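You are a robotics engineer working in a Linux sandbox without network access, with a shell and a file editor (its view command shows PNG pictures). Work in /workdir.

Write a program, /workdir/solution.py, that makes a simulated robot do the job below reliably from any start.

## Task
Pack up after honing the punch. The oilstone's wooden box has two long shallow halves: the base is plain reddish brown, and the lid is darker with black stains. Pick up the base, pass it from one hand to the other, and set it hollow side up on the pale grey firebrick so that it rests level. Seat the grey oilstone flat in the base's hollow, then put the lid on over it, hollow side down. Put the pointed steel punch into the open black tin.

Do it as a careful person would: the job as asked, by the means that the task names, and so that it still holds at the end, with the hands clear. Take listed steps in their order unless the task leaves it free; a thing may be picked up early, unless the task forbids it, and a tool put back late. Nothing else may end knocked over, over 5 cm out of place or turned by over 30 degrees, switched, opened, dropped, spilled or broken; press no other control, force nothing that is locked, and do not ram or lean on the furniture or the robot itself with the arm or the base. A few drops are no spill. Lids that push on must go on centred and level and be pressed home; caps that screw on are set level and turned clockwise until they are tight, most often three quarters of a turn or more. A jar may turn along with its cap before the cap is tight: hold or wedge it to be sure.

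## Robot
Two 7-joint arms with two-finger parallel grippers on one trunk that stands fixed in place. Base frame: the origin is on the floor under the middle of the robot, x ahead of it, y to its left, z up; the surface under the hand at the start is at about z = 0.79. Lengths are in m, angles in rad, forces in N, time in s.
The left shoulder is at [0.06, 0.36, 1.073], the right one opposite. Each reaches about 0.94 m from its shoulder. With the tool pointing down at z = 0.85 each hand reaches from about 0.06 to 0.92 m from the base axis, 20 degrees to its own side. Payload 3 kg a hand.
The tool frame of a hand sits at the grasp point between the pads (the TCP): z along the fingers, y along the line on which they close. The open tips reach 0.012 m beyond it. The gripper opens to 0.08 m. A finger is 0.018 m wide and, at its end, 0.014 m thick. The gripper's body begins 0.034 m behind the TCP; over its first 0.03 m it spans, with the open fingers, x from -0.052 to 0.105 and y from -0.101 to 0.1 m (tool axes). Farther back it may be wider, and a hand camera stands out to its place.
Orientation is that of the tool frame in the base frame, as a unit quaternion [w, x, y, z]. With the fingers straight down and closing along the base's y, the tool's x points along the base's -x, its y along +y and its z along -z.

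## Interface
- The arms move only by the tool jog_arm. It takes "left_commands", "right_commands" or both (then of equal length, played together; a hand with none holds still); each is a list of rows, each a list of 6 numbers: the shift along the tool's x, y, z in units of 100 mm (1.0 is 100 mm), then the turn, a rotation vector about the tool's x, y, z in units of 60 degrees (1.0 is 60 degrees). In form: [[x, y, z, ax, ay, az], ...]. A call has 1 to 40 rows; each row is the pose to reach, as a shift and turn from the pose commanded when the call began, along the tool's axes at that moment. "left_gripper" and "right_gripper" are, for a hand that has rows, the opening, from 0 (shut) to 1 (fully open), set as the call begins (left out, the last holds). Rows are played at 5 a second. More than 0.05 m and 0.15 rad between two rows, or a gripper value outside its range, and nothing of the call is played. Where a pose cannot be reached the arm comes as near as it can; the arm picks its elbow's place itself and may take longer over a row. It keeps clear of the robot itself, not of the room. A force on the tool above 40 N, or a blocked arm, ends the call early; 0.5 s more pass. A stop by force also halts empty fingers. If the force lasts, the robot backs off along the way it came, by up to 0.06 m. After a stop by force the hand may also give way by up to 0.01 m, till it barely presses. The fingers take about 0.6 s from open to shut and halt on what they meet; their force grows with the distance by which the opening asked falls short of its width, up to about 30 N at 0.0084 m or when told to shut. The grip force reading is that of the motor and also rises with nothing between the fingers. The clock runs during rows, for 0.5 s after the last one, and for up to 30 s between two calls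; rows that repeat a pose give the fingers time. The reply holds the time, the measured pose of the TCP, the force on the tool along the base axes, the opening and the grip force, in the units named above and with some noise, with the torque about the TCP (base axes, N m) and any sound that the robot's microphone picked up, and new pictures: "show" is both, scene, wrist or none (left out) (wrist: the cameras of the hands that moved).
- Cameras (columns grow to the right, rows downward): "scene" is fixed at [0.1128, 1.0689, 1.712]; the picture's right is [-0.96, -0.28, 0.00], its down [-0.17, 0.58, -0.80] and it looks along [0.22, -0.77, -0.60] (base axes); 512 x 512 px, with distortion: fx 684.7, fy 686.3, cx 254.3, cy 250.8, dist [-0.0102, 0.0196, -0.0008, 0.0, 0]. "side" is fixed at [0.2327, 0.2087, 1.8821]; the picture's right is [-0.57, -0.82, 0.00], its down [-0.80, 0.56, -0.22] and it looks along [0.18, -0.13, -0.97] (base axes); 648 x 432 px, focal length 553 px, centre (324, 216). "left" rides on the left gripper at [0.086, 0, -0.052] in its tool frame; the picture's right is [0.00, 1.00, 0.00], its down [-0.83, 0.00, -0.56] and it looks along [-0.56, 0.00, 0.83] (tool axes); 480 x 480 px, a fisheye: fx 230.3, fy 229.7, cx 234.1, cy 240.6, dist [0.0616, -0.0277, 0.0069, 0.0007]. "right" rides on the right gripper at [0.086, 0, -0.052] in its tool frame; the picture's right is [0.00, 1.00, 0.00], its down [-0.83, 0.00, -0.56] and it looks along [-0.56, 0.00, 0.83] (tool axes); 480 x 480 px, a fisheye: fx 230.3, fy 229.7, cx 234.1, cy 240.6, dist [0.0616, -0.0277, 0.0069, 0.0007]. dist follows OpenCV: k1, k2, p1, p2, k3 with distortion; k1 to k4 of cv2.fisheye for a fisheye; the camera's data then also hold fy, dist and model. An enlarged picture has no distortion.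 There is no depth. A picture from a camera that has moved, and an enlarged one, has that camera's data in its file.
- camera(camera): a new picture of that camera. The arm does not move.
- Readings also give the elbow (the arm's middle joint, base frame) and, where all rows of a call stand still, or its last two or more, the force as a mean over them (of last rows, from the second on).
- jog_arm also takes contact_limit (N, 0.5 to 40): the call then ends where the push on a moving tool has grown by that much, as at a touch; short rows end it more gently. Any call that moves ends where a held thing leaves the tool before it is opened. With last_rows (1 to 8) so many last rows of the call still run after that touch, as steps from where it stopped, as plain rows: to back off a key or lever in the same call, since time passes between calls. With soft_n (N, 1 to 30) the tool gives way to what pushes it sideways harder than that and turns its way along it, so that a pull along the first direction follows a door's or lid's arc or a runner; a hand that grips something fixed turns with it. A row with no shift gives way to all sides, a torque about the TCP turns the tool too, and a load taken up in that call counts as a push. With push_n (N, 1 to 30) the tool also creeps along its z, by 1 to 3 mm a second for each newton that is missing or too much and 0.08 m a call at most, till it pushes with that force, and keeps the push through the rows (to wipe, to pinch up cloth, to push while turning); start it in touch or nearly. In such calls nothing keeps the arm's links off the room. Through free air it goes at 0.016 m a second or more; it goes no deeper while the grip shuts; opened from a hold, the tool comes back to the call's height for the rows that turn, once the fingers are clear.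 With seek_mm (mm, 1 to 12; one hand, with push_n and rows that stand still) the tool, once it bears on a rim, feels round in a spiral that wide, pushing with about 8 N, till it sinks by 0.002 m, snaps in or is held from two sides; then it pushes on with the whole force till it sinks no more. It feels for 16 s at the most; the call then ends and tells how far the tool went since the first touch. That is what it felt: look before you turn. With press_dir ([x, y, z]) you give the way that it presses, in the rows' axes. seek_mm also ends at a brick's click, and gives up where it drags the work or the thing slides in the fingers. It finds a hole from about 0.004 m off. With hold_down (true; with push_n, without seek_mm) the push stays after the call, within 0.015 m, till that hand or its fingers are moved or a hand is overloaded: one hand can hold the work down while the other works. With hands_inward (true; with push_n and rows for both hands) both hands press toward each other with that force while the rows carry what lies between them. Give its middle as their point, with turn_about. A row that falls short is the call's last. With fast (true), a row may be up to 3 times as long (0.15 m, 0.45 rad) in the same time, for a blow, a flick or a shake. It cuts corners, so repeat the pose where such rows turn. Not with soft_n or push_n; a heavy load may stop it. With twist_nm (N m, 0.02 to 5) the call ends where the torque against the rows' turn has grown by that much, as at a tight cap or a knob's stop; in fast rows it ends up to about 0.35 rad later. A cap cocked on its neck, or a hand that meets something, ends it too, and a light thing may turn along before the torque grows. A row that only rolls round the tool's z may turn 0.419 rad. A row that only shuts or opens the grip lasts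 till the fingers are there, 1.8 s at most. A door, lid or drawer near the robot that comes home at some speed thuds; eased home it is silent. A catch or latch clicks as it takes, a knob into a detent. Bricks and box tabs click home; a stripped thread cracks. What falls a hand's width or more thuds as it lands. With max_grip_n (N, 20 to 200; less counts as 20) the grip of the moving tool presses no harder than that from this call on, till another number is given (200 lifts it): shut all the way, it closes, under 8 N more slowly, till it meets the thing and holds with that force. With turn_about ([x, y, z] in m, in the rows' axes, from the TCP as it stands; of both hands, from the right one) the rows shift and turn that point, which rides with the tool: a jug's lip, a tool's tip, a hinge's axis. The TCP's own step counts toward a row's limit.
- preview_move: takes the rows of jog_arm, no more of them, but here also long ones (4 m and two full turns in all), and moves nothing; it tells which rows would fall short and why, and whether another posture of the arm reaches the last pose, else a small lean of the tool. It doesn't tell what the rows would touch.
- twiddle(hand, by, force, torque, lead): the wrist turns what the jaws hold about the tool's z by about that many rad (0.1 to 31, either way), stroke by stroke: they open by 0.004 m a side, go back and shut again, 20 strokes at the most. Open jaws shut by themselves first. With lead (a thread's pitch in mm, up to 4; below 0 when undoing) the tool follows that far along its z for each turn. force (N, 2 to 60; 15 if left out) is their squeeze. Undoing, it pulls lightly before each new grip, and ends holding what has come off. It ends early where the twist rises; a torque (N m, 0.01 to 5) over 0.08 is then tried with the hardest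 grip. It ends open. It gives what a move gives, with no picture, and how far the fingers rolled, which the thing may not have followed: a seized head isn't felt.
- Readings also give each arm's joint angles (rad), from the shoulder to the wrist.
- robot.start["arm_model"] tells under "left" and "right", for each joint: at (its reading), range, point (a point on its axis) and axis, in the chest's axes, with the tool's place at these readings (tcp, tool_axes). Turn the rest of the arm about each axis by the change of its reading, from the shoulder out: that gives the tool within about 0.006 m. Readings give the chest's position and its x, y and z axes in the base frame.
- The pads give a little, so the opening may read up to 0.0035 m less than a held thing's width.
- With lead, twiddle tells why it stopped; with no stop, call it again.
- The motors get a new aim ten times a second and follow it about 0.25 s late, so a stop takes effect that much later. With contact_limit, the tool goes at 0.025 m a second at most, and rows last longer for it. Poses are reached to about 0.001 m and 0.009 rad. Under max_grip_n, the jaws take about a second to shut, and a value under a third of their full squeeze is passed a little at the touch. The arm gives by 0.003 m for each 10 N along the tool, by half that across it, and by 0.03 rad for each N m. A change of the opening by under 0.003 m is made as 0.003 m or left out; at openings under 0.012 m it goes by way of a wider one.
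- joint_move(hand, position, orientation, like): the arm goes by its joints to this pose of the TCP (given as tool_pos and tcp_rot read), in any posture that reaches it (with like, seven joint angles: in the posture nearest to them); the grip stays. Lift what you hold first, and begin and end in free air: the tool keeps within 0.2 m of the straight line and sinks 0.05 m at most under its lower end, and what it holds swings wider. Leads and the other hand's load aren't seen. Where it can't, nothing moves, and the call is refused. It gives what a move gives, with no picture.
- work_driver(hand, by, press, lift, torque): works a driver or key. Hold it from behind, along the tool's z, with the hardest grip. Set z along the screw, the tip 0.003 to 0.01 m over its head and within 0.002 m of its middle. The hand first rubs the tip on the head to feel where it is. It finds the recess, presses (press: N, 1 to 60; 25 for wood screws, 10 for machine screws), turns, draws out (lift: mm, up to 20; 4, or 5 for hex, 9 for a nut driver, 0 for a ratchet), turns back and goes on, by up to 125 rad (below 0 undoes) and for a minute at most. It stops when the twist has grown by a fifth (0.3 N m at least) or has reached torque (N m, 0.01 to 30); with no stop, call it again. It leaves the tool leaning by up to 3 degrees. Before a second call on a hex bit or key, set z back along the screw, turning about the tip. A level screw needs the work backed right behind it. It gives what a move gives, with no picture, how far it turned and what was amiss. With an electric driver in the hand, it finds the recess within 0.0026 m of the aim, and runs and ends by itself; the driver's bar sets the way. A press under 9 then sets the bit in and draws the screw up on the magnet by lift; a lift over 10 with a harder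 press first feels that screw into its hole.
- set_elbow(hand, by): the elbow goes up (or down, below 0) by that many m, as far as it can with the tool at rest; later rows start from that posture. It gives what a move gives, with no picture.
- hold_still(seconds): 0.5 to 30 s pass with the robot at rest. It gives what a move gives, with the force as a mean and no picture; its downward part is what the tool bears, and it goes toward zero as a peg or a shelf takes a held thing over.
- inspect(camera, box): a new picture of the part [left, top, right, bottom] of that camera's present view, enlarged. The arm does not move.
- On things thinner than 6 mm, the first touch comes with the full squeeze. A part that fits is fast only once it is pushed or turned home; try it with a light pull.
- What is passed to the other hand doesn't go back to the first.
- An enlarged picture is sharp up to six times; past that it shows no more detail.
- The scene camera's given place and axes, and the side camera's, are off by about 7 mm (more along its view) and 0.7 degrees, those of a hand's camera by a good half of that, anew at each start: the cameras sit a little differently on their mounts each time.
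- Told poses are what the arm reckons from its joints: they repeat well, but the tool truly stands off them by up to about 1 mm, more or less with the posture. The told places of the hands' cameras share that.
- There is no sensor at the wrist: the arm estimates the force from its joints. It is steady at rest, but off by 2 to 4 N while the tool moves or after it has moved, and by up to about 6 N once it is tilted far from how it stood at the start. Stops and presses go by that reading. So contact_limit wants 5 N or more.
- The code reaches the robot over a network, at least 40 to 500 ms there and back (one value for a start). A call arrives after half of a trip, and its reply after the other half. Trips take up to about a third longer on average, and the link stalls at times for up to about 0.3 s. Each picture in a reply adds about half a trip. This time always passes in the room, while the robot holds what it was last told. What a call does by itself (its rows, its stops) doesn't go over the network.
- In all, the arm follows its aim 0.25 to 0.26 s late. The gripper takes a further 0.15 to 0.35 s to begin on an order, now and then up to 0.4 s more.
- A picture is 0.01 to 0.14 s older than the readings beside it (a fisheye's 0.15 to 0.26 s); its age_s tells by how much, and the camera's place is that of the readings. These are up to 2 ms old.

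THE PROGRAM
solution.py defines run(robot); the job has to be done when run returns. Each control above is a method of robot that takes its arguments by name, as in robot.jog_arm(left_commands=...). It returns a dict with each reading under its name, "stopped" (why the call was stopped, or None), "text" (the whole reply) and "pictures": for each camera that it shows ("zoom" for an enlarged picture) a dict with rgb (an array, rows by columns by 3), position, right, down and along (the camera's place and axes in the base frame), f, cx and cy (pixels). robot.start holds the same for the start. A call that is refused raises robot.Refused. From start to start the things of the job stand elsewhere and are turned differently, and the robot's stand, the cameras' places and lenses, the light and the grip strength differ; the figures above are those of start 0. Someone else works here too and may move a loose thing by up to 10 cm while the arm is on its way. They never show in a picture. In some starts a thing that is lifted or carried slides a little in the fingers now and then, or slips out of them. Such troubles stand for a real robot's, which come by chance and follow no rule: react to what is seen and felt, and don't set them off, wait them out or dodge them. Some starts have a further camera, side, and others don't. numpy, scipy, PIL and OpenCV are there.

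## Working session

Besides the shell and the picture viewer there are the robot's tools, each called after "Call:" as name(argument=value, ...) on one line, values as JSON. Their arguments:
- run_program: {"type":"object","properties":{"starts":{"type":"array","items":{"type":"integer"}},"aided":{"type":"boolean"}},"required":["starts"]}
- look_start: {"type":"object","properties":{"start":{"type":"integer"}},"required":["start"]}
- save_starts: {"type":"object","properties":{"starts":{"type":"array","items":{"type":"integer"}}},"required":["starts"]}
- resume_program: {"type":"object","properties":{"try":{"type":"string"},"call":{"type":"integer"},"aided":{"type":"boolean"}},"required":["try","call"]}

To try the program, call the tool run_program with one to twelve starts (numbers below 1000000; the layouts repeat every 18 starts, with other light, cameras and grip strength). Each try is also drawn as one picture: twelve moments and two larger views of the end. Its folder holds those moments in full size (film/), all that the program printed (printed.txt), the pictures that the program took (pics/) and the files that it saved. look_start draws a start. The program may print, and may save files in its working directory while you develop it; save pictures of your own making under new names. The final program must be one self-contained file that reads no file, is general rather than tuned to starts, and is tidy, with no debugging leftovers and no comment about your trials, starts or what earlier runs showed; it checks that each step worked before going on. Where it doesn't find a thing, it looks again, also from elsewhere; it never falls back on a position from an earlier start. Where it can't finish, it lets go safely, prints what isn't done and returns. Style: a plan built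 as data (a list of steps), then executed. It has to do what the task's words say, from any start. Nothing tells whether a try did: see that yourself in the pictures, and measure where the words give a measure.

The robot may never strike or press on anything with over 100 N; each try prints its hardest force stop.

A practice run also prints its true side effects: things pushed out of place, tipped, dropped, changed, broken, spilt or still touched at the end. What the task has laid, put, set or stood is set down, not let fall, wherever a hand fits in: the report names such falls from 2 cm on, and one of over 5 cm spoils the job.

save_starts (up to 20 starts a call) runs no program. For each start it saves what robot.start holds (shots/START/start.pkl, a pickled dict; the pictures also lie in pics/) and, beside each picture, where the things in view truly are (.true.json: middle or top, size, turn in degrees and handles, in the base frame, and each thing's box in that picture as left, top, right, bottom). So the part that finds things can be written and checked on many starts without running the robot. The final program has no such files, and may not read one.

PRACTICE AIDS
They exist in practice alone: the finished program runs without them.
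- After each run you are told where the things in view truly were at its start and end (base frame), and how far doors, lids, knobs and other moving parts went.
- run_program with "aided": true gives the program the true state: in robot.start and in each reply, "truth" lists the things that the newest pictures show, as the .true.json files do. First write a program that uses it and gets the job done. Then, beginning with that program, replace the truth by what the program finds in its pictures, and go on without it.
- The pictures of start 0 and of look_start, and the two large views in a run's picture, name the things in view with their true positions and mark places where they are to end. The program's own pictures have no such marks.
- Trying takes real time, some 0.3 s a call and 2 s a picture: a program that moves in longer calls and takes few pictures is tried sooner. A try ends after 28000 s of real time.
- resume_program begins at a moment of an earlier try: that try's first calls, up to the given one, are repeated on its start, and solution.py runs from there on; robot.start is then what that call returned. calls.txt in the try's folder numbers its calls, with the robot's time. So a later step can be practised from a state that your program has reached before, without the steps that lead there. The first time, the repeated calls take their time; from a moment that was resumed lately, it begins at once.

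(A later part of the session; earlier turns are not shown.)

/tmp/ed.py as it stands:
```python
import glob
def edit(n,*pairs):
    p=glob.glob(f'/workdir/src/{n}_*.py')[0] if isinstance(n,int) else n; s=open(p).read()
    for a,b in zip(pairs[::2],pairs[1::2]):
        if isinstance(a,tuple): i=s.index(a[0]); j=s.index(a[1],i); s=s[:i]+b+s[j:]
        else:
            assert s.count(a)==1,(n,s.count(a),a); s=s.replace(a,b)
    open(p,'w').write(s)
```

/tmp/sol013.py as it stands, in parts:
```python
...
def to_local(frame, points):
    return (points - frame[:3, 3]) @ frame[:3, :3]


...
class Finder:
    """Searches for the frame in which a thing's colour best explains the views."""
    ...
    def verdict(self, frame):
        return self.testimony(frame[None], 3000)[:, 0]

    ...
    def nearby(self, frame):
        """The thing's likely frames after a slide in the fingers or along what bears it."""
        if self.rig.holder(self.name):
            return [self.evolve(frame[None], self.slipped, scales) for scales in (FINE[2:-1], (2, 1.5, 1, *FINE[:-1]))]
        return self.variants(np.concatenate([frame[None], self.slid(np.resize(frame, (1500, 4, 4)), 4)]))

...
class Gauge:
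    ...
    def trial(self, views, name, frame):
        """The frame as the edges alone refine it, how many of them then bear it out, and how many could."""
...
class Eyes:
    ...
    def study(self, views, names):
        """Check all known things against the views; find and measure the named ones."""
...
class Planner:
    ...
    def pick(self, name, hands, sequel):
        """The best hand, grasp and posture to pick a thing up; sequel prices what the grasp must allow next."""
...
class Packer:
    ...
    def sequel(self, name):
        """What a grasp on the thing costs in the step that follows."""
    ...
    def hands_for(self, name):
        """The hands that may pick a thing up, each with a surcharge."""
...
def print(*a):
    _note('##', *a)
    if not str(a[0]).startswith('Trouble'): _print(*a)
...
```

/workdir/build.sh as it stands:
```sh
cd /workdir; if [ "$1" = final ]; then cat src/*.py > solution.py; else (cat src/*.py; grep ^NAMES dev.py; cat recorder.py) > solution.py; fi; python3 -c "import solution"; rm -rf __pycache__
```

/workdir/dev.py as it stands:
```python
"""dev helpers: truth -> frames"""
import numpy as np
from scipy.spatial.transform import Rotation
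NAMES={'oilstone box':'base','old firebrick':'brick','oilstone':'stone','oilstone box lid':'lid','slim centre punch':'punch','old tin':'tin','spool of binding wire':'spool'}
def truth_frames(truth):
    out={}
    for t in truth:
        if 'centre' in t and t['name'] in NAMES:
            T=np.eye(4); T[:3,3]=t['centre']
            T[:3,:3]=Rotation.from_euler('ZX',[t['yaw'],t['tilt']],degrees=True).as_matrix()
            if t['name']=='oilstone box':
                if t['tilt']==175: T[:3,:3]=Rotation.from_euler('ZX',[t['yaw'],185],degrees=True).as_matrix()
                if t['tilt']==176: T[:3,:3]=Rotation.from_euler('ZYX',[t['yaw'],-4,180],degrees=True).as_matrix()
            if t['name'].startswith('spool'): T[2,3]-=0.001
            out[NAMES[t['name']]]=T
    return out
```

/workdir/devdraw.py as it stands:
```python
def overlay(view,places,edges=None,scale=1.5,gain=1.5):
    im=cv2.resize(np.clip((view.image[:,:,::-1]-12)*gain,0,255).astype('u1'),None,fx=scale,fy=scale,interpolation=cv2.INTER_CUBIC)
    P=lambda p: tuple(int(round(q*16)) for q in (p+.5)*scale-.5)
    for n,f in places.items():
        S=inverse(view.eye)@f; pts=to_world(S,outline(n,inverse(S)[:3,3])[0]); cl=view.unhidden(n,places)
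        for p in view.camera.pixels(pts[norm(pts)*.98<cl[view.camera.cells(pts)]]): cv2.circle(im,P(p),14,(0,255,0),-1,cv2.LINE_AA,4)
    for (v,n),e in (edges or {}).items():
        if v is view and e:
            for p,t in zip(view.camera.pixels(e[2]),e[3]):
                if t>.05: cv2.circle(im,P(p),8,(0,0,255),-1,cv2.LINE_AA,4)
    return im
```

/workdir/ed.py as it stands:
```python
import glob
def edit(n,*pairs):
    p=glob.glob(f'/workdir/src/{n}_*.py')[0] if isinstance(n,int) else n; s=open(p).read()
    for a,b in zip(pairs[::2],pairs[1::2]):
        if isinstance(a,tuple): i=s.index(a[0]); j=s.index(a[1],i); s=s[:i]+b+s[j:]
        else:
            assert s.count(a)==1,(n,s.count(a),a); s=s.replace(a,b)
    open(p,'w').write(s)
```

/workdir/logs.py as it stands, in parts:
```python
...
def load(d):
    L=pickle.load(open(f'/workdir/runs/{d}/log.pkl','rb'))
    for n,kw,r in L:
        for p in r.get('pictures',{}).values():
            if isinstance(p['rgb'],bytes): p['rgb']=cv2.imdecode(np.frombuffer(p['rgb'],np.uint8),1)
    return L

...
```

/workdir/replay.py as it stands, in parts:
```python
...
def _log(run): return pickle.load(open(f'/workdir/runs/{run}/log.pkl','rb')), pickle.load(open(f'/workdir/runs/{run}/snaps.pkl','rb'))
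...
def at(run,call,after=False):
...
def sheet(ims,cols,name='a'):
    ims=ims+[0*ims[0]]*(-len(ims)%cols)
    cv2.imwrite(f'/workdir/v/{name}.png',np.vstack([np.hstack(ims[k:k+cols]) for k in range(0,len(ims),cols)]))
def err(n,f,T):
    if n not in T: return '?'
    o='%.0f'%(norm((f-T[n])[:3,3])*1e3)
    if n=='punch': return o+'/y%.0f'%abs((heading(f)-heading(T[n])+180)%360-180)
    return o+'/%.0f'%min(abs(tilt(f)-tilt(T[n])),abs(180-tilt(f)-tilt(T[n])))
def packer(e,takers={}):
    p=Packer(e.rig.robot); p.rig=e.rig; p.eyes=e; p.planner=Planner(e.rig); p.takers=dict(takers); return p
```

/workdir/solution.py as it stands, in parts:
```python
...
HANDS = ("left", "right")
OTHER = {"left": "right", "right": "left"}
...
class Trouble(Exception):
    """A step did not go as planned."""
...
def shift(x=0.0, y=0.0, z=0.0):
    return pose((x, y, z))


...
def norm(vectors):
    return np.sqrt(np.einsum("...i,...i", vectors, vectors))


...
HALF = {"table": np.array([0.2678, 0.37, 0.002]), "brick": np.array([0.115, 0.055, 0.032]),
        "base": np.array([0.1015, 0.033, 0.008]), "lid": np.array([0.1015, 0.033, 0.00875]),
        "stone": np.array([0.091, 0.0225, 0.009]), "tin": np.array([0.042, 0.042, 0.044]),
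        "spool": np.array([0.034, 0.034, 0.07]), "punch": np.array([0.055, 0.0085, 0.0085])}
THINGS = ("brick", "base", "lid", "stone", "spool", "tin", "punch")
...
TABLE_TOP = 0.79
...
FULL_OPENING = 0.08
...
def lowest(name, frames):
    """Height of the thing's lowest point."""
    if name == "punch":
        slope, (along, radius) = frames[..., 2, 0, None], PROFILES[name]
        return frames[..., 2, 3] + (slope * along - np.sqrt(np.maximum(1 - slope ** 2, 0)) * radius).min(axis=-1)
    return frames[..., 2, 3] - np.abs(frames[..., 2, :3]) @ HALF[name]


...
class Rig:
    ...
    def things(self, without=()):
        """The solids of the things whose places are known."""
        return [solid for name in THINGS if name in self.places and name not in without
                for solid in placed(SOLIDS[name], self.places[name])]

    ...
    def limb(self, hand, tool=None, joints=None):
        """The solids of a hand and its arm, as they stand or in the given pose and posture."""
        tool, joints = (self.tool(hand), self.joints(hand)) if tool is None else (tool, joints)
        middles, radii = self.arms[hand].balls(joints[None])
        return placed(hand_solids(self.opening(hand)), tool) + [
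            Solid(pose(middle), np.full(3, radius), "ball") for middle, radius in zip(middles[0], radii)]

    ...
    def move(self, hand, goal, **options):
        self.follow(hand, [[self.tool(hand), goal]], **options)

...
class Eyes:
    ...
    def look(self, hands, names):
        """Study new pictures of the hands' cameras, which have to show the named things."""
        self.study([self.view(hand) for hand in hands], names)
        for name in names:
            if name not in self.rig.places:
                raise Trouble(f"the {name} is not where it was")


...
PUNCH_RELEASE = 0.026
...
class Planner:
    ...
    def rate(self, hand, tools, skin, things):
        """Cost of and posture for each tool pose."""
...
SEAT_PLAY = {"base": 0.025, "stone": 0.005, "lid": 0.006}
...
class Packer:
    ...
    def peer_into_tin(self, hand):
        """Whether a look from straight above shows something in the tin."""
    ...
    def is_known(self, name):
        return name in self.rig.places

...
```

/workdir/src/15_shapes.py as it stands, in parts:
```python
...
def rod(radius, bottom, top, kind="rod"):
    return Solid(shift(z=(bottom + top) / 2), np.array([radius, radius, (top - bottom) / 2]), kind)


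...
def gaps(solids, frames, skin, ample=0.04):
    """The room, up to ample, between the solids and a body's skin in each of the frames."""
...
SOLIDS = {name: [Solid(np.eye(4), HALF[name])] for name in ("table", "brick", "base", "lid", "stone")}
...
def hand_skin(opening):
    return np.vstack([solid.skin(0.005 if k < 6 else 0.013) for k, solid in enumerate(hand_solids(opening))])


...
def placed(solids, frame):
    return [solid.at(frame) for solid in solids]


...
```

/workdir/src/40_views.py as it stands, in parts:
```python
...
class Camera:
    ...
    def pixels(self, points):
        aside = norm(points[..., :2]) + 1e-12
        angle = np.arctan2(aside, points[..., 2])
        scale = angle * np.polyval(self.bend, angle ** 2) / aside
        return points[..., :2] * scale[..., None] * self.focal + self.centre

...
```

```bash
cd /workdir; python - <<'E'
from ed import edit
edit(15,'''SOLIDS["tin"] = [rod(0.042, -0.044, 0.044, "tube")]
''','''SOLIDS["tin"] = [rod(0.042, -0.044, 0.044)]
''','''# In the table's frame, whose''','''TIN_SHELL = [rod(0.042, -0.044, 0.044, "tube")]
# In the table's frame, whose''')
edit(50,'placed(SOLIDS["tin"], tin)','placed(TIN_SHELL, tin)')
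E
cat > /tmp/c.py <<'E'
exec(open('replay.py').read())
for run in ('011_start111','012_start129','013_start147','013_start165','013_start156'):
    e,vs,s,T=at(run,11,True); p=packer(e)
    h,g,q=p.planner.pick('base',p.hands_for('base'),p.sequel('base'))
    tool=(e.rig.places['base']@g.frame)[None]
    print(run,h,g.style,g.side[0,0],round(g.cost,1),{n:int(1e3*gaps(placed(SOLIDS[n],e.rig.places[n]),tool,hand_skin(g.opening))[0]) for n in ('brick','tin','spool','table')})
E
cat > /tmp/d.py <<'E'
exec(open('replay.py').read())
import glob
for run in sorted(x[5:] for x in glob.glob('runs/013_*')):
    L,S=_log(run); out=[]
    for s in S[1:]:
        if 'stone' in s['names'] and 'stone' in s['places'] and s['places']['stone'][2,3]>.85 and not any(o[0]=='stone' for o in s['holds'].values()):
            e,vs,s,T=at(run,s['i'][-1]); e.study(vs,['stone']); f=e.rig.places.get('stone')
            out.append('LOST' if f is None else err('stone',f,T)+' f%.0f'%(100*e.fits.get('stone',0)))
    print(run[-3:],out,end=' ')
E
export OMP_NUM_THREADS=1; (python /tmp/c.py > /tmp/o1 2>&1 & python /tmp/d.py > /tmp/o2 2>&1; wait); cat /tmp/o1 /tmp/o2; grep "PICK base" runs/013_start147/notes.txt
```

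```text
011_start111 left [ 0.096 54.127 -9.407 -0.     8.894  0.001] 1.0 6.6 {'brick': 40, 'tin': 7, 'spool': 34, 'table': 2}
012_start129 left [ 0.096 57.892 -2.041  0.001  9.     0.003] 1.0 6.6 {'brick': 40, 'tin': 7, 'spool': 36, 'table': 2}
013_start147 left [ 0.096 57.892 -2.041  0.001  9.     0.003] 1.0 6.6 {'brick': 40, 'tin': 7, 'spool': 36, 'table': 2}
013_start165 left [ 0.096 55.948 -7.379  0.001  9.     0.001] 1.0 6.7 {'brick': 40, 'tin': 7, 'spool': 37, 'table': 5}
013_start156 left [ 0.045 24.     0.     0.     0.     0.   ] -1.0 0.8 {'brick': 34, 'tin': 23, 'spool': 27, 'table': 2}
139 ['2/0 f93'] 146 ['0/0 f83'] 147 ['1/0 f81'] 148 ['1/0 f93'] 151 ['1/0 f74', '1/0 f90'] 153 ['1/0 f88', '1/0 f79', '1/1 f81', '1/0 f76', '1/0 f92', '1/0 f90', '1/0 f96', '1/0 f78', '2/5 f73', '2/0 f78', '2/0 f89', '2/0 f89'] 155 ['1/0 f84', '1/0 f78', '1/0 f77'] 156 ['1/0 f80'] 157 ['1/0 f93'] 159 ['1/0 f93'] 161 ['0/0 f78'] 165 ['1/0 f76']  11 PICK base 5s left [ 0.098 60.    -6.698  0.003  6.763  0.002]
```

```bash
cd /workdir; cat > /tmp/a.py <<'E'
exec(open('replay.py').read())
ims=[]
for c in (138,142,146):
    e,vs,s,T=at('013_start146',c,False)
    f=Finder(e.rig,vs,'punch'); fr=e.rig.places['punch']
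    for x in [fr,*f.nearby(fr)]: 
        t=e.gauge.trial(vs,'punch',x); print(c,err('punch',x,T),f.verdict(x).round(),err('punch',t[0],T),np.round(t[1:]))
    if c!=142:
      for v in vs:
        k=1.3 if v.hand in e.rig.holds else 3
        x,y=(v.camera.pixels(to_local(v.eye,fr[:3,3]))*k).astype(int)
        ims.append(np.pad(overlay(v,{'punch':s['after']['punch']},None,k,1.3),((180,180),(150,150),(0,0)))[y:y+360,x:x+300])
sheet(ims,4)
E
python /tmp/a.py
```

```text
138 9/y5 [4290. 5631. 6355.] 9/y5 [13. 32.]
138 21/y4 [4456. 5232. 6810.] 20/y4 [15. 25.]
138 25/y2 [5000. 6540. 7838.] 26/y1 [17. 34.]
142 21/y85 [2687. 6269. 7782.] 21/y85 [35. 62.]
142 2/y79 [2870. 5718. 6499.] 2/y71 [55. 78.]
142 4/y79 [2917. 5868. 6501.] 4/y72 [50. 80.]
146 3/y3 [3368. 5742. 6491.] 3/y3 [53. 76.]
146 12/y42 [3780. 6232. 7254.] 11/y1 [32. 67.]
146 15/y150 [3937. 6510. 6979.] 13/y175 [42. 74.]
```

View /workdir/v/a.png

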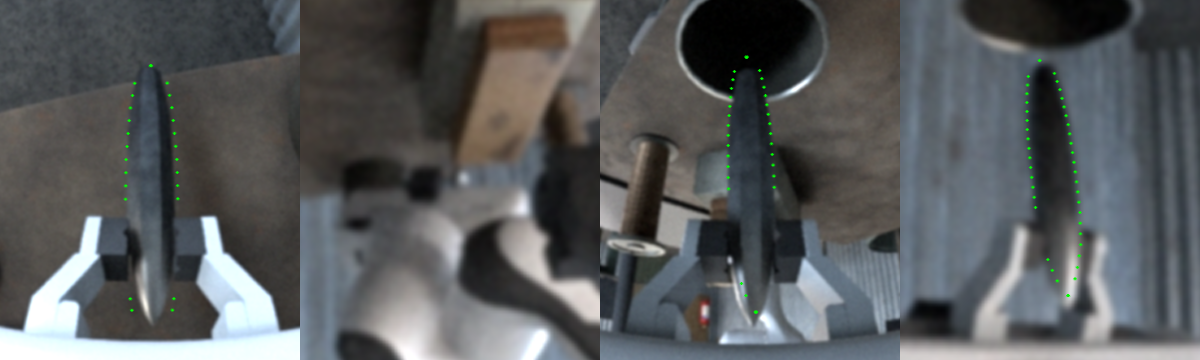

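```bash
cd /workdir; python - <<'E'
from ed import edit
edit(50,'''        cost, joints = self.rate(hand, tools, hand_skin(PUNCH_RELEASE), self.rig.things() + self.rig.limb(OTHER[hand]))''','''        cost, joints = self.rate(hand, tools, hand_skin(FULL_OPENING), self.rig.things() + self.rig.limb(OTHER[hand]))''')
edit(60,'''        return norm(off[:2]) < SEAT_PLAY[name] and abs(off[2]) < 0.0055 and abs(off[3]) < 0.08 and abs(off[4]) < 0.03
''','''        level = abs(off[3]) < 0.08 and abs(off[4]) < 0.03
        return level and norm(off[:2]) < SEAT_PLAY[name] and -0.0035 < off[2] < 0.0055
''','''        gap = lowest(name, rig.places[name]) - TABLE_TOP
''','''        self.eyes.look(HANDS, [])
        if norm((rig.places["tin"] - rig.places[name])[:2, 3]) > HALF["tin"][0]:
            rig.move(hand, shift(z=0.11) @ goal)
            raise Trouble("the tin has moved")
        gap = lowest(name, rig.places[name]) - TABLE_TOP
''','''if not (name == "punch" and self.stowed)])
''','''if not (name == "punch" and self.stowed)])
                if name == "punch" and not self.rig.holds and (not self.is_known(name) or self.eyes.fits[name] < 0.65):
                    self.stowed = self.peer_into_tin("left" if self.rig.places["tin"][1, 3] > 0 else "right")
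''','''[name for name in THINGS if not (name == "punch" and self.stowed)]''','''[thing for thing in THINGS if not (thing == "punch" and self.stowed)]''')
E
sh build.sh final; awk 'length>120{print FILENAME":"FNR}' solution.py; grep -nE "truth|open\(|pickle|start [0-9]" solution.py; cp solution.py /tmp/final_a.py
```

```text
(no output)
```

Call:
run_program(starts=[200,201,202,203,204,205,206,207,208,209,210,211])

```text
start 200: the program ran to its end; ended at 290 s after 132 calls; force stops 0; side effects: none; picture: runs/014_start200/film.png
truly, at the start (base frame, m): oilstone box middle [0.429, 0.144, 0.823], turned 8.0 degrees; old firebrick middle [0.452, 0.011, 0.822], turned 57.0 degrees; oilstone middle [0.652, -0.054, 0.799], turned -99.0 degrees; oilstone box top [0.429, 0.146, 0.823], turned 8.0 degrees; oilstone box lid middle [0.723, -0.357, 0.799], turned -9.0 degrees; slim centre punch middle [0.582, 0.228, 0.799], turned -98.0 degrees; old tin middle [0.705, 0.238, 0.834], turned 171.0 degrees; spool of binding wire middle [0.443, 0.19, 0.861], turned -90.0 degrees
truly, at the end (base frame, m): oilstone box middle [0.451, 0.01, 0.862], turned 57.0 degrees; old firebrick middle [0.452, 0.011, 0.822], turned 57.0 degrees; oilstone middle [0.452, 0.011, 0.87], turned -123.0 degrees; oilstone box top [0.451, 0.01, 0.86], turned 57.0 degrees; oilstone box lid middle [0.452, 0.011, 0.879], turned -123.0 degrees; slim centre punch middle [0.702, 0.23, 0.842], turned -121.0 degrees; old tin middle [0.706, 0.238, 0.834], turned 171.0 degrees; spool of binding wire middle [0.443, 0.19, 0.861], turned -90.0 degrees
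All steps are done.

start 201: the program ran to its end; ended at 307 s after 134 calls; force stops 0; side effects: none; picture: runs/014_start201/film.png
truly, at the start (base frame, m): oilstone box middle [0.441, 0.18, 0.801], turned 1.0 degrees; old firebrick middle [0.356, -0.013, 0.822], turned 90.0 degrees; oilstone middle [0.789, -0.204, 0.799], turned -110.0 degrees; oilstone box top [0.441, 0.18, 0.802], turned 1.0 degrees; oilstone box lid middle [0.587, -0.229, 0.799], turned -98.0 degrees; slim centre punch middle [0.694, 0.157, 0.799], turned 171.0 degrees; old tin middle [0.538, 0.049, 0.834], turned -153.0 degrees; spool of binding wire middle [0.443, 0.24, 0.861], turned -90.0 degrees
truly, at the end (base frame, m): oilstone box middle [0.355, -0.011, 0.862], turned 90.0 degrees; old firebrick middle [0.356, -0.013, 0.822], turned 90.0 degrees; oilstone middle [0.355, -0.012, 0.87], turned 90.0 degrees; oilstone box top [0.355, -0.011, 0.86], turned 90.0 degrees; oilstone box lid middle [0.355, -0.011, 0.879], turned -90.0 degrees; slim centre punch middle [0.539, 0.05, 0.835], turned -21.0 degrees; old tin middle [0.537, 0.049, 0.834], turned -155.0 degrees; spool of binding wire middle [0.443, 0.24, 0.861], turned -90.0 degrees
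All steps are done.

start 202: the program ran to its end; ended at 382 s after 153 calls; force stops 0; side effects: none; picture: runs/014_start202/film.png
truly, at the start (base frame, m): oilstone box middle [0.386, 0.174, 0.808], turned 7.0 degrees; old firebrick middle [0.375, -0.103, 0.822], turned 153.0 degrees; oilstone middle [0.719, -0.17, 0.799], turned 1.0 degrees; oilstone box top [0.386, 0.175, 0.809], turned 7.0 degrees; oilstone box lid middle [0.623, -0.331, 0.799], turned -157.0 degrees; slim centre punch middle [0.446, 0.155, 0.799], turned 169.0 degrees; old tin middle [0.648, 0.232, 0.834], turned 65.0 degrees; spool of binding wire middle [0.393, 0.24, 0.861], turned -90.0 degrees
truly, at the end (base frame, m): oilstone box middle [0.375, -0.102, 0.862], turned -27.0 degrees; old firebrick middle [0.375, -0.103, 0.822], turned 153.0 degrees; oilstone middle [0.374, -0.102, 0.87], turned 153.0 degrees; oilstone box top [0.375, -0.102, 0.86], turned -27.0 degrees; oilstone box lid middle [0.375, -0.102, 0.879], turned -27.0 degrees; slim centre punch middle [0.65, 0.234, 0.835], turned 64.0 degrees; old tin middle [0.648, 0.233, 0.834], turned 65.0 degrees; spool of binding wire middle [0.393, 0.24, 0.861], turned -90.0 degrees
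All steps are done.

start 203: the program ran to its end; ended at 313 s after 148 calls; force stops 0; side effects: none; picture: runs/014_start203/film.png
truly, at the start (base frame, m): oilstone box middle [0.491, 0.23, 0.801], turned 1.0 degrees; old firebrick middle [0.573, 0.119, 0.822], turned 15.0 degrees; oilstone middle [0.723, -0.048, 0.799], turned 175.0 degrees; oilstone box top [0.491, 0.23, 0.802], turned 1.0 degrees; oilstone box lid middle [0.696, -0.216, 0.799], turned -73.0 degrees; slim centre punch middle [0.842, 0.036, 0.799], turned -165.0 degrees; old tin middle [0.843, 0.302, 0.834], turned -88.0 degrees; spool of binding wire middle [0.493, 0.29, 0.861], turned -90.0 degrees
truly, at the end (base frame, m): oilstone box middle [0.573, 0.12, 0.862], turned -164.0 degrees; old firebrick middle [0.573, 0.119, 0.822], turned 15.0 degrees; oilstone middle [0.574, 0.12, 0.87], turned -164.0 degrees; oilstone box top [0.573, 0.12, 0.86], turned -164.0 degrees; oilstone box lid middle [0.573, 0.12, 0.879], turned -164.0 degrees; slim centre punch middle [0.855, 0.312, 0.844], turned 41.0 degrees; old tin middle [0.845, 0.303, 0.834], turned -88.0 degrees; spool of binding wire middle [0.493, 0.29, 0.861], turned -90.0 degrees
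All steps are done.

start 204: the program ran to its end; ended at 318 s after 144 calls; force stops 0; side effects: none; picture: runs/014_start204/film.png
truly, at the start (base frame, m): oilstone box middle [0.491, 0.28, 0.801], turned 1.0 degrees; old firebrick middle [0.502, 0.003, 0.822], turned -77.0 degrees; oilstone middle [0.706, 0.036, 0.799], turned 25.0 degrees; oilstone box top [0.491, 0.28, 0.802], turned 1.0 degrees; oilstone box lid middle [0.693, -0.209, 0.799], turned 63.0 degrees; slim centre punch middle [0.689, 0.339, 0.799], turned 151.0 degrees; old tin middle [0.73, 0.176, 0.834], turned -17.0 degrees; spool of binding wire middle [0.492, 0.34, 0.861], turned -90.0 degrees
truly, at the end (base frame, m): oilstone box middle [0.501, 0.003, 0.862], turned 103.0 degrees; old firebrick middle [0.502, 0.003, 0.822], turned -77.0 degrees; oilstone middle [0.501, 0.003, 0.87], turned 103.0 degrees; oilstone box top [0.501, 0.003, 0.86], turned 103.0 degrees; oilstone box lid middle [0.5, 0.003, 0.879], turned 103.0 degrees; slim centre punch middle [0.726, 0.177, 0.838], turned 163.0 degrees; old tin middle [0.728, 0.177, 0.834], turned -17.0 degrees; spool of binding wire middle [0.493, 0.34, 0.861], turned -90.0 degrees
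All steps are done.

start 205: the program ran to its end; ended at 358 s after 165 calls; force stops 0; side effects: none; picture: runs/014_start205/film.png
truly, at the start (base frame, m): oilstone box middle [0.341, 0.28, 0.801], turned 1.0 degrees; old firebrick middle [0.306, 0.111, 0.822], turned 96.0 degrees; oilstone middle [0.651, 0.109, 0.799], turned -90.0 degrees; oilstone box top [0.341, 0.28, 0.802], turned 1.0 degrees; oilstone box lid middle [0.415, -0.184, 0.799], turned 21.0 degrees; slim centre punch middle [0.446, 0.361, 0.799], turned 134.0 degrees; old tin middle [0.449, 0.099, 0.834], turned -16.0 degrees; spool of binding wire middle [0.342, 0.34, 0.861], turned -90.0 degrees
truly, at the end (base frame, m): oilstone box middle [0.305, 0.111, 0.862], turned -84.0 degrees; old firebrick middle [0.306, 0.111, 0.822], turned 96.0 degrees; oilstone middle [0.305, 0.109, 0.87], turned -83.0 degrees; oilstone box top [0.305, 0.111, 0.86], turned -84.0 degrees; oilstone box lid middle [0.305, 0.11, 0.879], turned -83.0 degrees; slim centre punch middle [0.447, 0.099, 0.835], turned -19.0 degrees; old tin middle [0.446, 0.1, 0.834], turned -17.0 degrees; spool of binding wire middle [0.343, 0.34, 0.861], turned -90.0 degrees
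Trouble with 'seat the oilstone in the base': the stone slipped out of the fingers.
All steps are done.

start 206: the program ran to its end; ended at 434 s after 181 calls; force stops 0; side effects: none; picture: runs/014_start206/film.png
truly, at the start (base frame, m): oilstone box middle [0.541, 0.18, 0.801], turned 1.0 degrees; old firebrick middle [0.481, -0.05, 0.822], turned 89.0 degrees; oilstone middle [0.864, -0.206, 0.799], turned 155.0 degrees; oilstone box top [0.541, 0.18, 0.802], turned 1.0 degrees; oilstone box lid middle [0.57, -0.306, 0.799], turned 178.0 degrees; slim centre punch middle [0.746, 0.067, 0.799], turned -54.0 degrees; old tin middle [0.808, 0.206, 0.834], turned 79.0 degrees; spool of binding wire middle [0.543, 0.24, 0.861], turned -90.0 degrees
truly, at the end (base frame, m): oilstone box middle [0.48, -0.051, 0.862], turned 89.0 degrees; old firebrick middle [0.481, -0.05, 0.822], turned 89.0 degrees; oilstone middle [0.48, -0.051, 0.87], turned -91.0 degrees; oilstone box top [0.48, -0.051, 0.86], turned 89.0 degrees; oilstone box lid middle [0.481, -0.051, 0.879], turned -91.0 degrees; slim centre punch middle [0.807, 0.2, 0.838], turned -100.0 degrees; old tin middle [0.808, 0.202, 0.834], turned 79.0 degrees; spool of binding wire middle [0.543, 0.24, 0.861], turned -90.0 degrees
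Trouble with 'put the lid on over the oilstone': the lid slipped out of the fingers.
All steps are done.

start 207: the program ran to its end; ended at 319 s after 145 calls; force stops 0; side effects: none; picture: runs/014_start207/film.png
truly, at the start (base frame, m): oilstone box middle [0.449, 0.231, 0.805], turned 11.0 degrees; old firebrick middle [0.431, 0.132, 0.822], turned -172.0 degrees; oilstone middle [0.742, -0.121, 0.799], turned -82.0 degrees; oilstone box top [0.449, 0.231, 0.807], turned 11.0 degrees; oilstone box lid middle [0.587, -0.117, 0.799], turned -134.0 degrees; slim centre punch middle [0.597, 0.248, 0.799], turned -18.0 degrees; old tin middle [0.691, 0.085, 0.834], turned -155.0 degrees; spool of binding wire middle [0.442, 0.29, 0.861], turned -90.0 degrees
truly, at the end (base frame, m): oilstone box middle [0.431, 0.133, 0.862], turned -172.0 degrees; old firebrick middle [0.431, 0.132, 0.822], turned -172.0 degrees; oilstone middle [0.431, 0.132, 0.87], turned -172.0 degrees; oilstone box top [0.431, 0.133, 0.86], turned -172.0 degrees; oilstone box lid middle [0.431, 0.133, 0.879], turned -172.0 degrees; slim centre punch middle [0.688, 0.081, 0.838], turned -119.0 degrees; old tin middle [0.689, 0.082, 0.834], turned -154.0 degrees; spool of binding wire middle [0.442, 0.29, 0.861], turned -90.0 degrees
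All steps are done.

start 208: the program ran to its end; ended at 299 s after 138 calls; force stops 0; side effects: none; picture: runs/014_start208/film.png
truly, at the start (base frame, m): oilstone box middle [0.391, 0.13, 0.801], turned 1.0 degrees; old firebrick middle [0.362, -0.255, 0.822], turned 54.0 degrees; oilstone middle [0.525, -0.064, 0.799], turned -10.0 degrees; oilstone box top [0.391, 0.13, 0.802], turned 1.0 degrees; oilstone box lid middle [0.642, -0.36, 0.799], turned 53.0 degrees; slim centre punch middle [0.704, 0.22, 0.799], turned -53.0 degrees; old tin middle [0.717, 0.087, 0.834], turned 42.0 degrees; spool of binding wire middle [0.393, 0.19, 0.861], turned -90.0 degrees
truly, at the end (base frame, m): oilstone box middle [0.361, -0.255, 0.862], turned -126.0 degrees; old firebrick middle [0.362, -0.255, 0.822], turned 54.0 degrees; oilstone middle [0.361, -0.255, 0.87], turned 54.0 degrees; oilstone box top [0.361, -0.255, 0.86], turned -126.0 degrees; oilstone box lid middle [0.361, -0.256, 0.879], turned 54.0 degrees; slim centre punch middle [0.716, 0.086, 0.835], turned -165.0 degrees; old tin middle [0.718, 0.087, 0.834], turned 42.0 degrees; spool of binding wire middle [0.393, 0.19, 0.861], turned -90.0 degrees
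All steps are done.

start 209: the program ran to its end; ended at 358 s after 138 calls; force stops 0; side effects: none; picture: runs/014_start209/film.png
truly, at the start (base frame, m): oilstone box middle [0.441, 0.28, 0.801], turned 1.0 degrees; old firebrick middle [0.395, 0.084, 0.822], turned -3.0 degrees; oilstone middle [0.635, -0.245, 0.799], turned 88.0 degrees; oilstone box top [0.441, 0.28, 0.802], turned 1.0 degrees; oilstone box lid middle [0.612, 0.005, 0.799], turned -54.0 degrees; slim centre punch middle [0.714, 0.333, 0.799], turned -123.0 degrees; old tin middle [0.769, 0.192, 0.834], turned -46.0 degrees; spool of binding wire middle [0.443, 0.34, 0.861], turned -90.0 degrees
truly, at the end (base frame, m): oilstone box middle [0.395, 0.085, 0.862], turned 176.0 degrees; old firebrick middle [0.395, 0.084, 0.822], turned -3.0 degrees; oilstone middle [0.395, 0.082, 0.87], turned -4.0 degrees; oilstone box top [0.395, 0.085, 0.86], turned 176.0 degrees; oilstone box lid middle [0.395, 0.08, 0.879], turned 176.0 degrees; slim centre punch middle [0.769, 0.192, 0.835], turned -140.0 degrees; old tin middle [0.77, 0.193, 0.834], turned -46.0 degrees; spool of binding wire middle [0.443, 0.34, 0.861], turned -90.0 degrees
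All steps are done.

start 210: the program ran to its end; ended at 322 s after 160 calls; force stops 0; side effects: none; picture: runs/014_start210/film.png
truly, at the start (base frame, m): oilstone box middle [0.466, 0.15, 0.798], turned 56.0 degrees; old firebrick middle [0.472, -0.142, 0.822], turned -77.0 degrees; oilstone middle [0.691, -0.011, 0.799], turned 75.0 degrees; oilstone box top [0.466, 0.15, 0.8], turned 56.0 degrees; oilstone box lid middle [0.681, -0.274, 0.799], turned 108.0 degrees; slim centre punch middle [0.78, 0.194, 0.799], turned -150.0 degrees; old tin middle [0.547, 0.131, 0.834], turned 60.0 degrees; spool of binding wire middle [0.443, 0.24, 0.861], turned -90.0 degrees
truly, at the end (base frame, m): oilstone box middle [0.471, -0.142, 0.862], turned -77.0 degrees; old firebrick middle [0.472, -0.142, 0.822], turned -77.0 degrees; oilstone middle [0.472, -0.142, 0.87], turned 103.0 degrees; oilstone box top [0.471, -0.142, 0.86], turned -77.0 degrees; oilstone box lid middle [0.471, -0.142, 0.879], turned 103.0 degrees; slim centre punch middle [0.534, 0.135, 0.843], turned 162.0 degrees; old tin middle [0.545, 0.132, 0.834], turned 60.0 degrees; spool of binding wire middle [0.443, 0.24, 0.861], turned -90.0 degrees
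Trouble with 'put the lid on over the oilstone': the lid slipped out of the fingers.
All steps are done.

start 211: the program ran to its end; ended at 367 s after 147 calls; force stops 0; side effects: none; picture: runs/014_start211/film.png
truly, at the start (base frame, m): oilstone box middle [0.432, 0.053, 0.823], turned 44.0 degrees; old firebrick middle [0.509, -0.082, 0.822], turned -86.0 degrees; oilstone middle [0.764, 0.036, 0.799], turned -130.0 degrees; oilstone box top [0.43, 0.054, 0.823], turned 44.0 degrees; oilstone box lid middle [0.809, -0.132, 0.799], turned -1.0 degrees; slim centre punch middle [0.755, 0.222, 0.799], turned 119.0 degrees; old tin middle [0.524, 0.228, 0.834], turned -159.0 degrees
truly, at the end (base frame, m): oilstone box middle [0.51, -0.083, 0.862], turned -86.0 degrees; old firebrick middle [0.509, -0.082, 0.822], turned -85.0 degrees; oilstone middle [0.509, -0.083, 0.87], turned -86.0 degrees; oilstone box top [0.51, -0.083, 0.86], turned -86.0 degrees; oilstone box lid middle [0.509, -0.084, 0.879], turned -86.0 degrees; slim centre punch middle [0.523, 0.229, 0.835], turned -22.0 degrees; old tin middle [0.521, 0.229, 0.834], turned -160.0 degrees; spool of binding wire middle [0.391, 0.094, 0.861], turned -45.0 degrees
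Trouble with 'pass the base to the other hand': the base does not sit in the fingers as was thought.
All steps are done.
```

```bash
cd /workdir; python - <<'E'
import pickle,glob,numpy as np
from dev import NAMES
for r in sorted(glob.glob('/workdir/runs/01[123]_*')):
    L=pickle.load(open(r+'/log.pkl','rb')); out=[]
    tr=lambda x:{NAMES[t['name']]:np.array(t['centre']) for t in x.get('truth',[]) if t['name'] in NAMES and 'centre' in t}
    for i in range(3,len(L)):
        n,kw,x=L[i]
        if kw.get('right_gripper',0)>0.5 and L[i-2][1].get('contact_limit')==7:
            a,b=tr(L[i-1][2]),tr(x); out.append(max(np.linalg.norm((a[k]-b[k])[:2]) for k in a if k in b)*1e3)
    print(r[-3:],int(max(x[2].get('right_gripper_force',0) for x in L)),np.round(out).astype(int),end='; ')
from PIL import Image
im=Image.open('/workdir/runs/014_start209/film.png'); im.thumbnail((1300,1300)); im.save('/workdir/v/a.png')
E
```

```text
111 42 [1 0 1]; 112 44 [1 0 1]; 115 21 [1 0 0]; 117 34 [1 0 0]; 119 21 [0 0 0]; 120 24 [0 0 1]; 123 32 [0 1 1]; 125 22 [0 0 0]; 108 44 [0 0 1]; 109 39 [0 0 0]; 110 33 [1 0 7]; 113 43 [0 0 1]; 114 20 [1 0 0]; 116 30 [0 1 0]; 118 29 [0 0 0]; 121 37 [1 0 0]; 122 44 [0 1 1]; 124 30 [0 0 0]; 129 25 [0 1 1]; 141 27 [6 0 0 0]; 139 37 [0 1 1]; 146 30 [0 0 0]; 147 21 [0 1 1]; 148 20 [1 1 1]; 151 38 [0 0 1]; 153 30 [0 0 0]; 155 33 [0 1 0]; 156 44 [0 1 0]; 157 44 [0 1 0]; 159 20 [1 1 0]; 161 36 [0 1 0]; 165 45 [1 0 0]; 
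```

View /workdir/v/a.png

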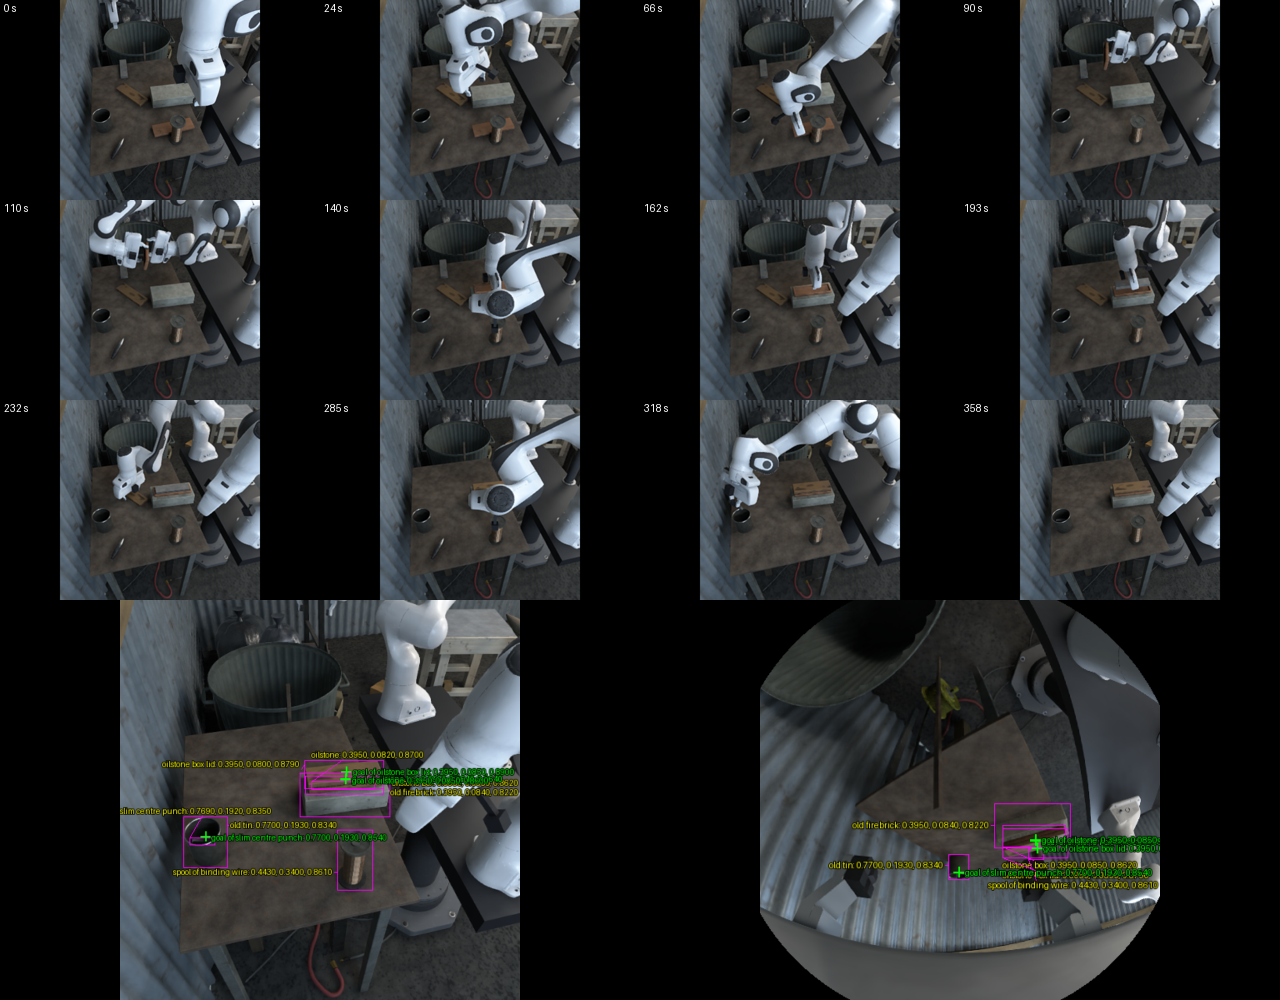

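```bash
cd /workdir && cmp solution.py /tmp/final_a.py && echo same && wc -l solution.py && grep -nE "open\(|pickle|truth|np\.load|imwrite|\.save\(" solution.py | head
```

```text
same
1885 solution.py
```

Call:
run_program(starts=[212,213,214,215,216,217])

```text
start 212: the program ran to its end; ended at 327 s after 143 calls; force stops 0; side effects: none; picture: runs/015_start212/film.png
truly, at the start (base frame, m): oilstone box middle [0.491, 0.33, 0.801], turned 1.0 degrees; old firebrick middle [0.484, 0.084, 0.822], turned -178.0 degrees; oilstone middle [0.781, -0.17, 0.799], turned -85.0 degrees; oilstone box top [0.491, 0.33, 0.802], turned 1.0 degrees; oilstone box lid middle [0.62, -0.142, 0.799], turned 145.0 degrees; slim centre punch middle [0.651, 0.231, 0.799], turned -31.0 degrees; old tin middle [0.807, 0.435, 0.834], turned -138.0 degrees; spool of binding wire middle [0.493, 0.39, 0.861], turned -90.0 degrees
truly, at the end (base frame, m): oilstone box middle [0.483, 0.084, 0.862], turned 2.0 degrees; old firebrick middle [0.484, 0.084, 0.822], turned -178.0 degrees; oilstone middle [0.482, 0.084, 0.87], turned -178.0 degrees; oilstone box top [0.483, 0.084, 0.86], turned 2.0 degrees; oilstone box lid middle [0.482, 0.084, 0.879], turned 2.0 degrees; slim centre punch middle [0.812, 0.435, 0.838], turned -21.0 degrees; old tin middle [0.81, 0.434, 0.834], turned -138.0 degrees; spool of binding wire middle [0.493, 0.39, 0.861], turned -90.0 degrees
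All steps are done.

start 213: the program ran to its end; ended at 300 s after 141 calls; force stops 0; side effects: none; picture: runs/015_start213/film.png
truly, at the start (base frame, m): oilstone box middle [0.536, 0.169, 0.801], turned 30.0 degrees; old firebrick middle [0.607, 0.027, 0.822], turned -131.0 degrees; oilstone middle [0.843, -0.145, 0.799], turned 127.0 degrees; oilstone box top [0.536, 0.169, 0.802], turned 30.0 degrees; oilstone box lid middle [0.501, -0.29, 0.799], turned -8.0 degrees; slim centre punch middle [0.868, 0.275, 0.799], turned 179.0 degrees; old tin middle [0.867, 0.016, 0.834], turned -172.0 degrees; spool of binding wire middle [0.543, 0.24, 0.861], turned -90.0 degrees
truly, at the end (base frame, m): oilstone box middle [0.604, 0.028, 0.862], turned -131.0 degrees; old firebrick middle [0.607, 0.027, 0.822], turned -131.0 degrees; oilstone middle [0.605, 0.027, 0.87], turned 49.0 degrees; oilstone box top [0.604, 0.028, 0.86], turned -131.0 degrees; oilstone box lid middle [0.605, 0.028, 0.879], turned 48.0 degrees; slim centre punch middle [0.873, 0.009, 0.842], turned -41.0 degrees; old tin middle [0.867, 0.016, 0.834], turned -172.0 degrees; spool of binding wire middle [0.543, 0.24, 0.861], turned -90.0 degrees
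All steps are done.

start 214: the program ran to its end; ended at 311 s after 138 calls; force stops 0; side effects: none; picture: runs/015_start214/film.png
truly, at the start (base frame, m): oilstone box middle [0.491, 0.13, 0.801], turned 1.0 degrees; old firebrick middle [0.506, -0.071, 0.822], turned 130.0 degrees; oilstone middle [0.825, -0.321, 0.799], turned 44.0 degrees; oilstone box top [0.491, 0.13, 0.802], turned 1.0 degrees; oilstone box lid middle [0.508, -0.313, 0.799], turned -99.0 degrees; slim centre punch middle [0.729, 0.188, 0.799], turned 129.0 degrees; old tin middle [0.739, -0.023, 0.834], turned -88.0 degrees; spool of binding wire middle [0.493, 0.19, 0.861], turned -90.0 degrees
truly, at the end (base frame, m): oilstone box middle [0.507, -0.071, 0.862], turned -49.0 degrees; old firebrick middle [0.506, -0.071, 0.822], turned 130.0 degrees; oilstone middle [0.507, -0.071, 0.87], turned 130.0 degrees; oilstone box top [0.507, -0.071, 0.86], turned -49.0 degrees; oilstone box lid middle [0.506, -0.071, 0.879], turned 130.0 degrees; slim centre punch middle [0.745, -0.026, 0.838], turned -38.0 degrees; old tin middle [0.743, -0.026, 0.834], turned -88.0 degrees; spool of binding wire middle [0.493, 0.19, 0.861], turned -90.0 degrees
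All steps are done.

start 215: the program ran to its end; ended at 335 s after 141 calls; force stops 0; side effects: none; picture: runs/015_start215/film.png
truly, at the start (base frame, m): oilstone box middle [0.391, 0.13, 0.801], turned 1.0 degrees; old firebrick middle [0.336, -0.145, 0.822], turned 98.0 degrees; oilstone middle [0.677, -0.387, 0.799], turned -77.0 degrees; oilstone box top [0.391, 0.13, 0.802], turned 1.0 degrees; oilstone box lid middle [0.536, -0.238, 0.799], turned -1.0 degrees; slim centre punch middle [0.589, 0.085, 0.799], turned 115.0 degrees; old tin middle [0.539, -0.063, 0.834], turned 62.0 degrees; spool of binding wire middle [0.393, 0.19, 0.861], turned -90.0 degrees
truly, at the end (base frame, m): oilstone box middle [0.335, -0.145, 0.862], turned 97.0 degrees; old firebrick middle [0.336, -0.145, 0.822], turned 98.0 degrees; oilstone middle [0.336, -0.146, 0.87], turned 97.0 degrees; oilstone box top [0.335, -0.145, 0.86], turned 97.0 degrees; oilstone box lid middle [0.336, -0.145, 0.879], turned 97.0 degrees; slim centre punch middle [0.521, -0.058, 0.845], turned 161.0 degrees; old tin middle [0.537, -0.062, 0.834], turned 62.0 degrees; spool of binding wire middle [0.393, 0.19, 0.861], turned -90.0 degrees
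All steps are done.

start 216: the program ran to its end; ended at 285 s after 136 calls; force stops 0; side effects: none; picture: runs/015_start216/film.png
truly, at the start (base frame, m): oilstone box middle [0.391, 0.23, 0.801], turned 1.0 degrees; old firebrick middle [0.371, 0.067, 0.822], turned -102.0 degrees; oilstone middle [0.543, 0.023, 0.799], turned -109.0 degrees; oilstone box top [0.391, 0.23, 0.802], turned 1.0 degrees; oilstone box lid middle [0.447, -0.198, 0.799], turned 5.0 degrees; slim centre punch middle [0.562, 0.357, 0.799], turned 11.0 degrees; old tin middle [0.667, 0.141, 0.834], turned 139.0 degrees; spool of binding wire middle [0.393, 0.29, 0.861], turned -90.0 degrees
truly, at the end (base frame, m): oilstone box middle [0.37, 0.067, 0.862], turned -102.0 degrees; old firebrick middle [0.371, 0.067, 0.822], turned -102.0 degrees; oilstone middle [0.37, 0.067, 0.87], turned -102.0 degrees; oilstone box top [0.37, 0.067, 0.86], turned -102.0 degrees; oilstone box lid middle [0.369, 0.067, 0.879], turned 78.0 degrees; slim centre punch middle [0.661, 0.131, 0.842], turned -119.0 degrees; old tin middle [0.666, 0.139, 0.834], turned 139.0 degrees; spool of binding wire middle [0.393, 0.29, 0.861], turned -90.0 degrees
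All steps are done.

start 217: the program ran to its end; ended at 335 s after 165 calls; force stops 0; side effects: none; picture: runs/015_start217/film.png
truly, at the start (base frame, m): oilstone box middle [0.508, 0.258, 0.801], turned 54.0 degrees; old firebrick middle [0.574, -0.009, 0.822], turned 14.0 degrees; oilstone middle [0.806, -0.019, 0.799], turned -81.0 degrees; oilstone box top [0.508, 0.258, 0.802], turned 54.0 degrees; oilstone box lid middle [0.486, -0.175, 0.799], turned -157.0 degrees; slim centre punch middle [0.742, 0.207, 0.799], turned -96.0 degrees; old tin middle [0.599, 0.215, 0.834], turned -158.0 degrees; spool of binding wire middle [0.492, 0.34, 0.861], turned -90.0 degrees
truly, at the end (base frame, m): oilstone box middle [0.573, -0.01, 0.862], turned -166.0 degrees; old firebrick middle [0.574, -0.009, 0.822], turned 14.0 degrees; oilstone middle [0.573, -0.01, 0.87], turned 15.0 degrees; oilstone box top [0.573, -0.01, 0.86], turned -166.0 degrees; oilstone box lid middle [0.573, -0.01, 0.879], turned -166.0 degrees; slim centre punch middle [0.597, 0.217, 0.835], turned -24.0 degrees; old tin middle [0.595, 0.216, 0.834], turned -157.0 degrees; spool of binding wire middle [0.492, 0.34, 0.861], turned -90.0 degrees
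Trouble with 'seat the oilstone in the base': the stone slipped out of the fingers.
All steps are done.
```

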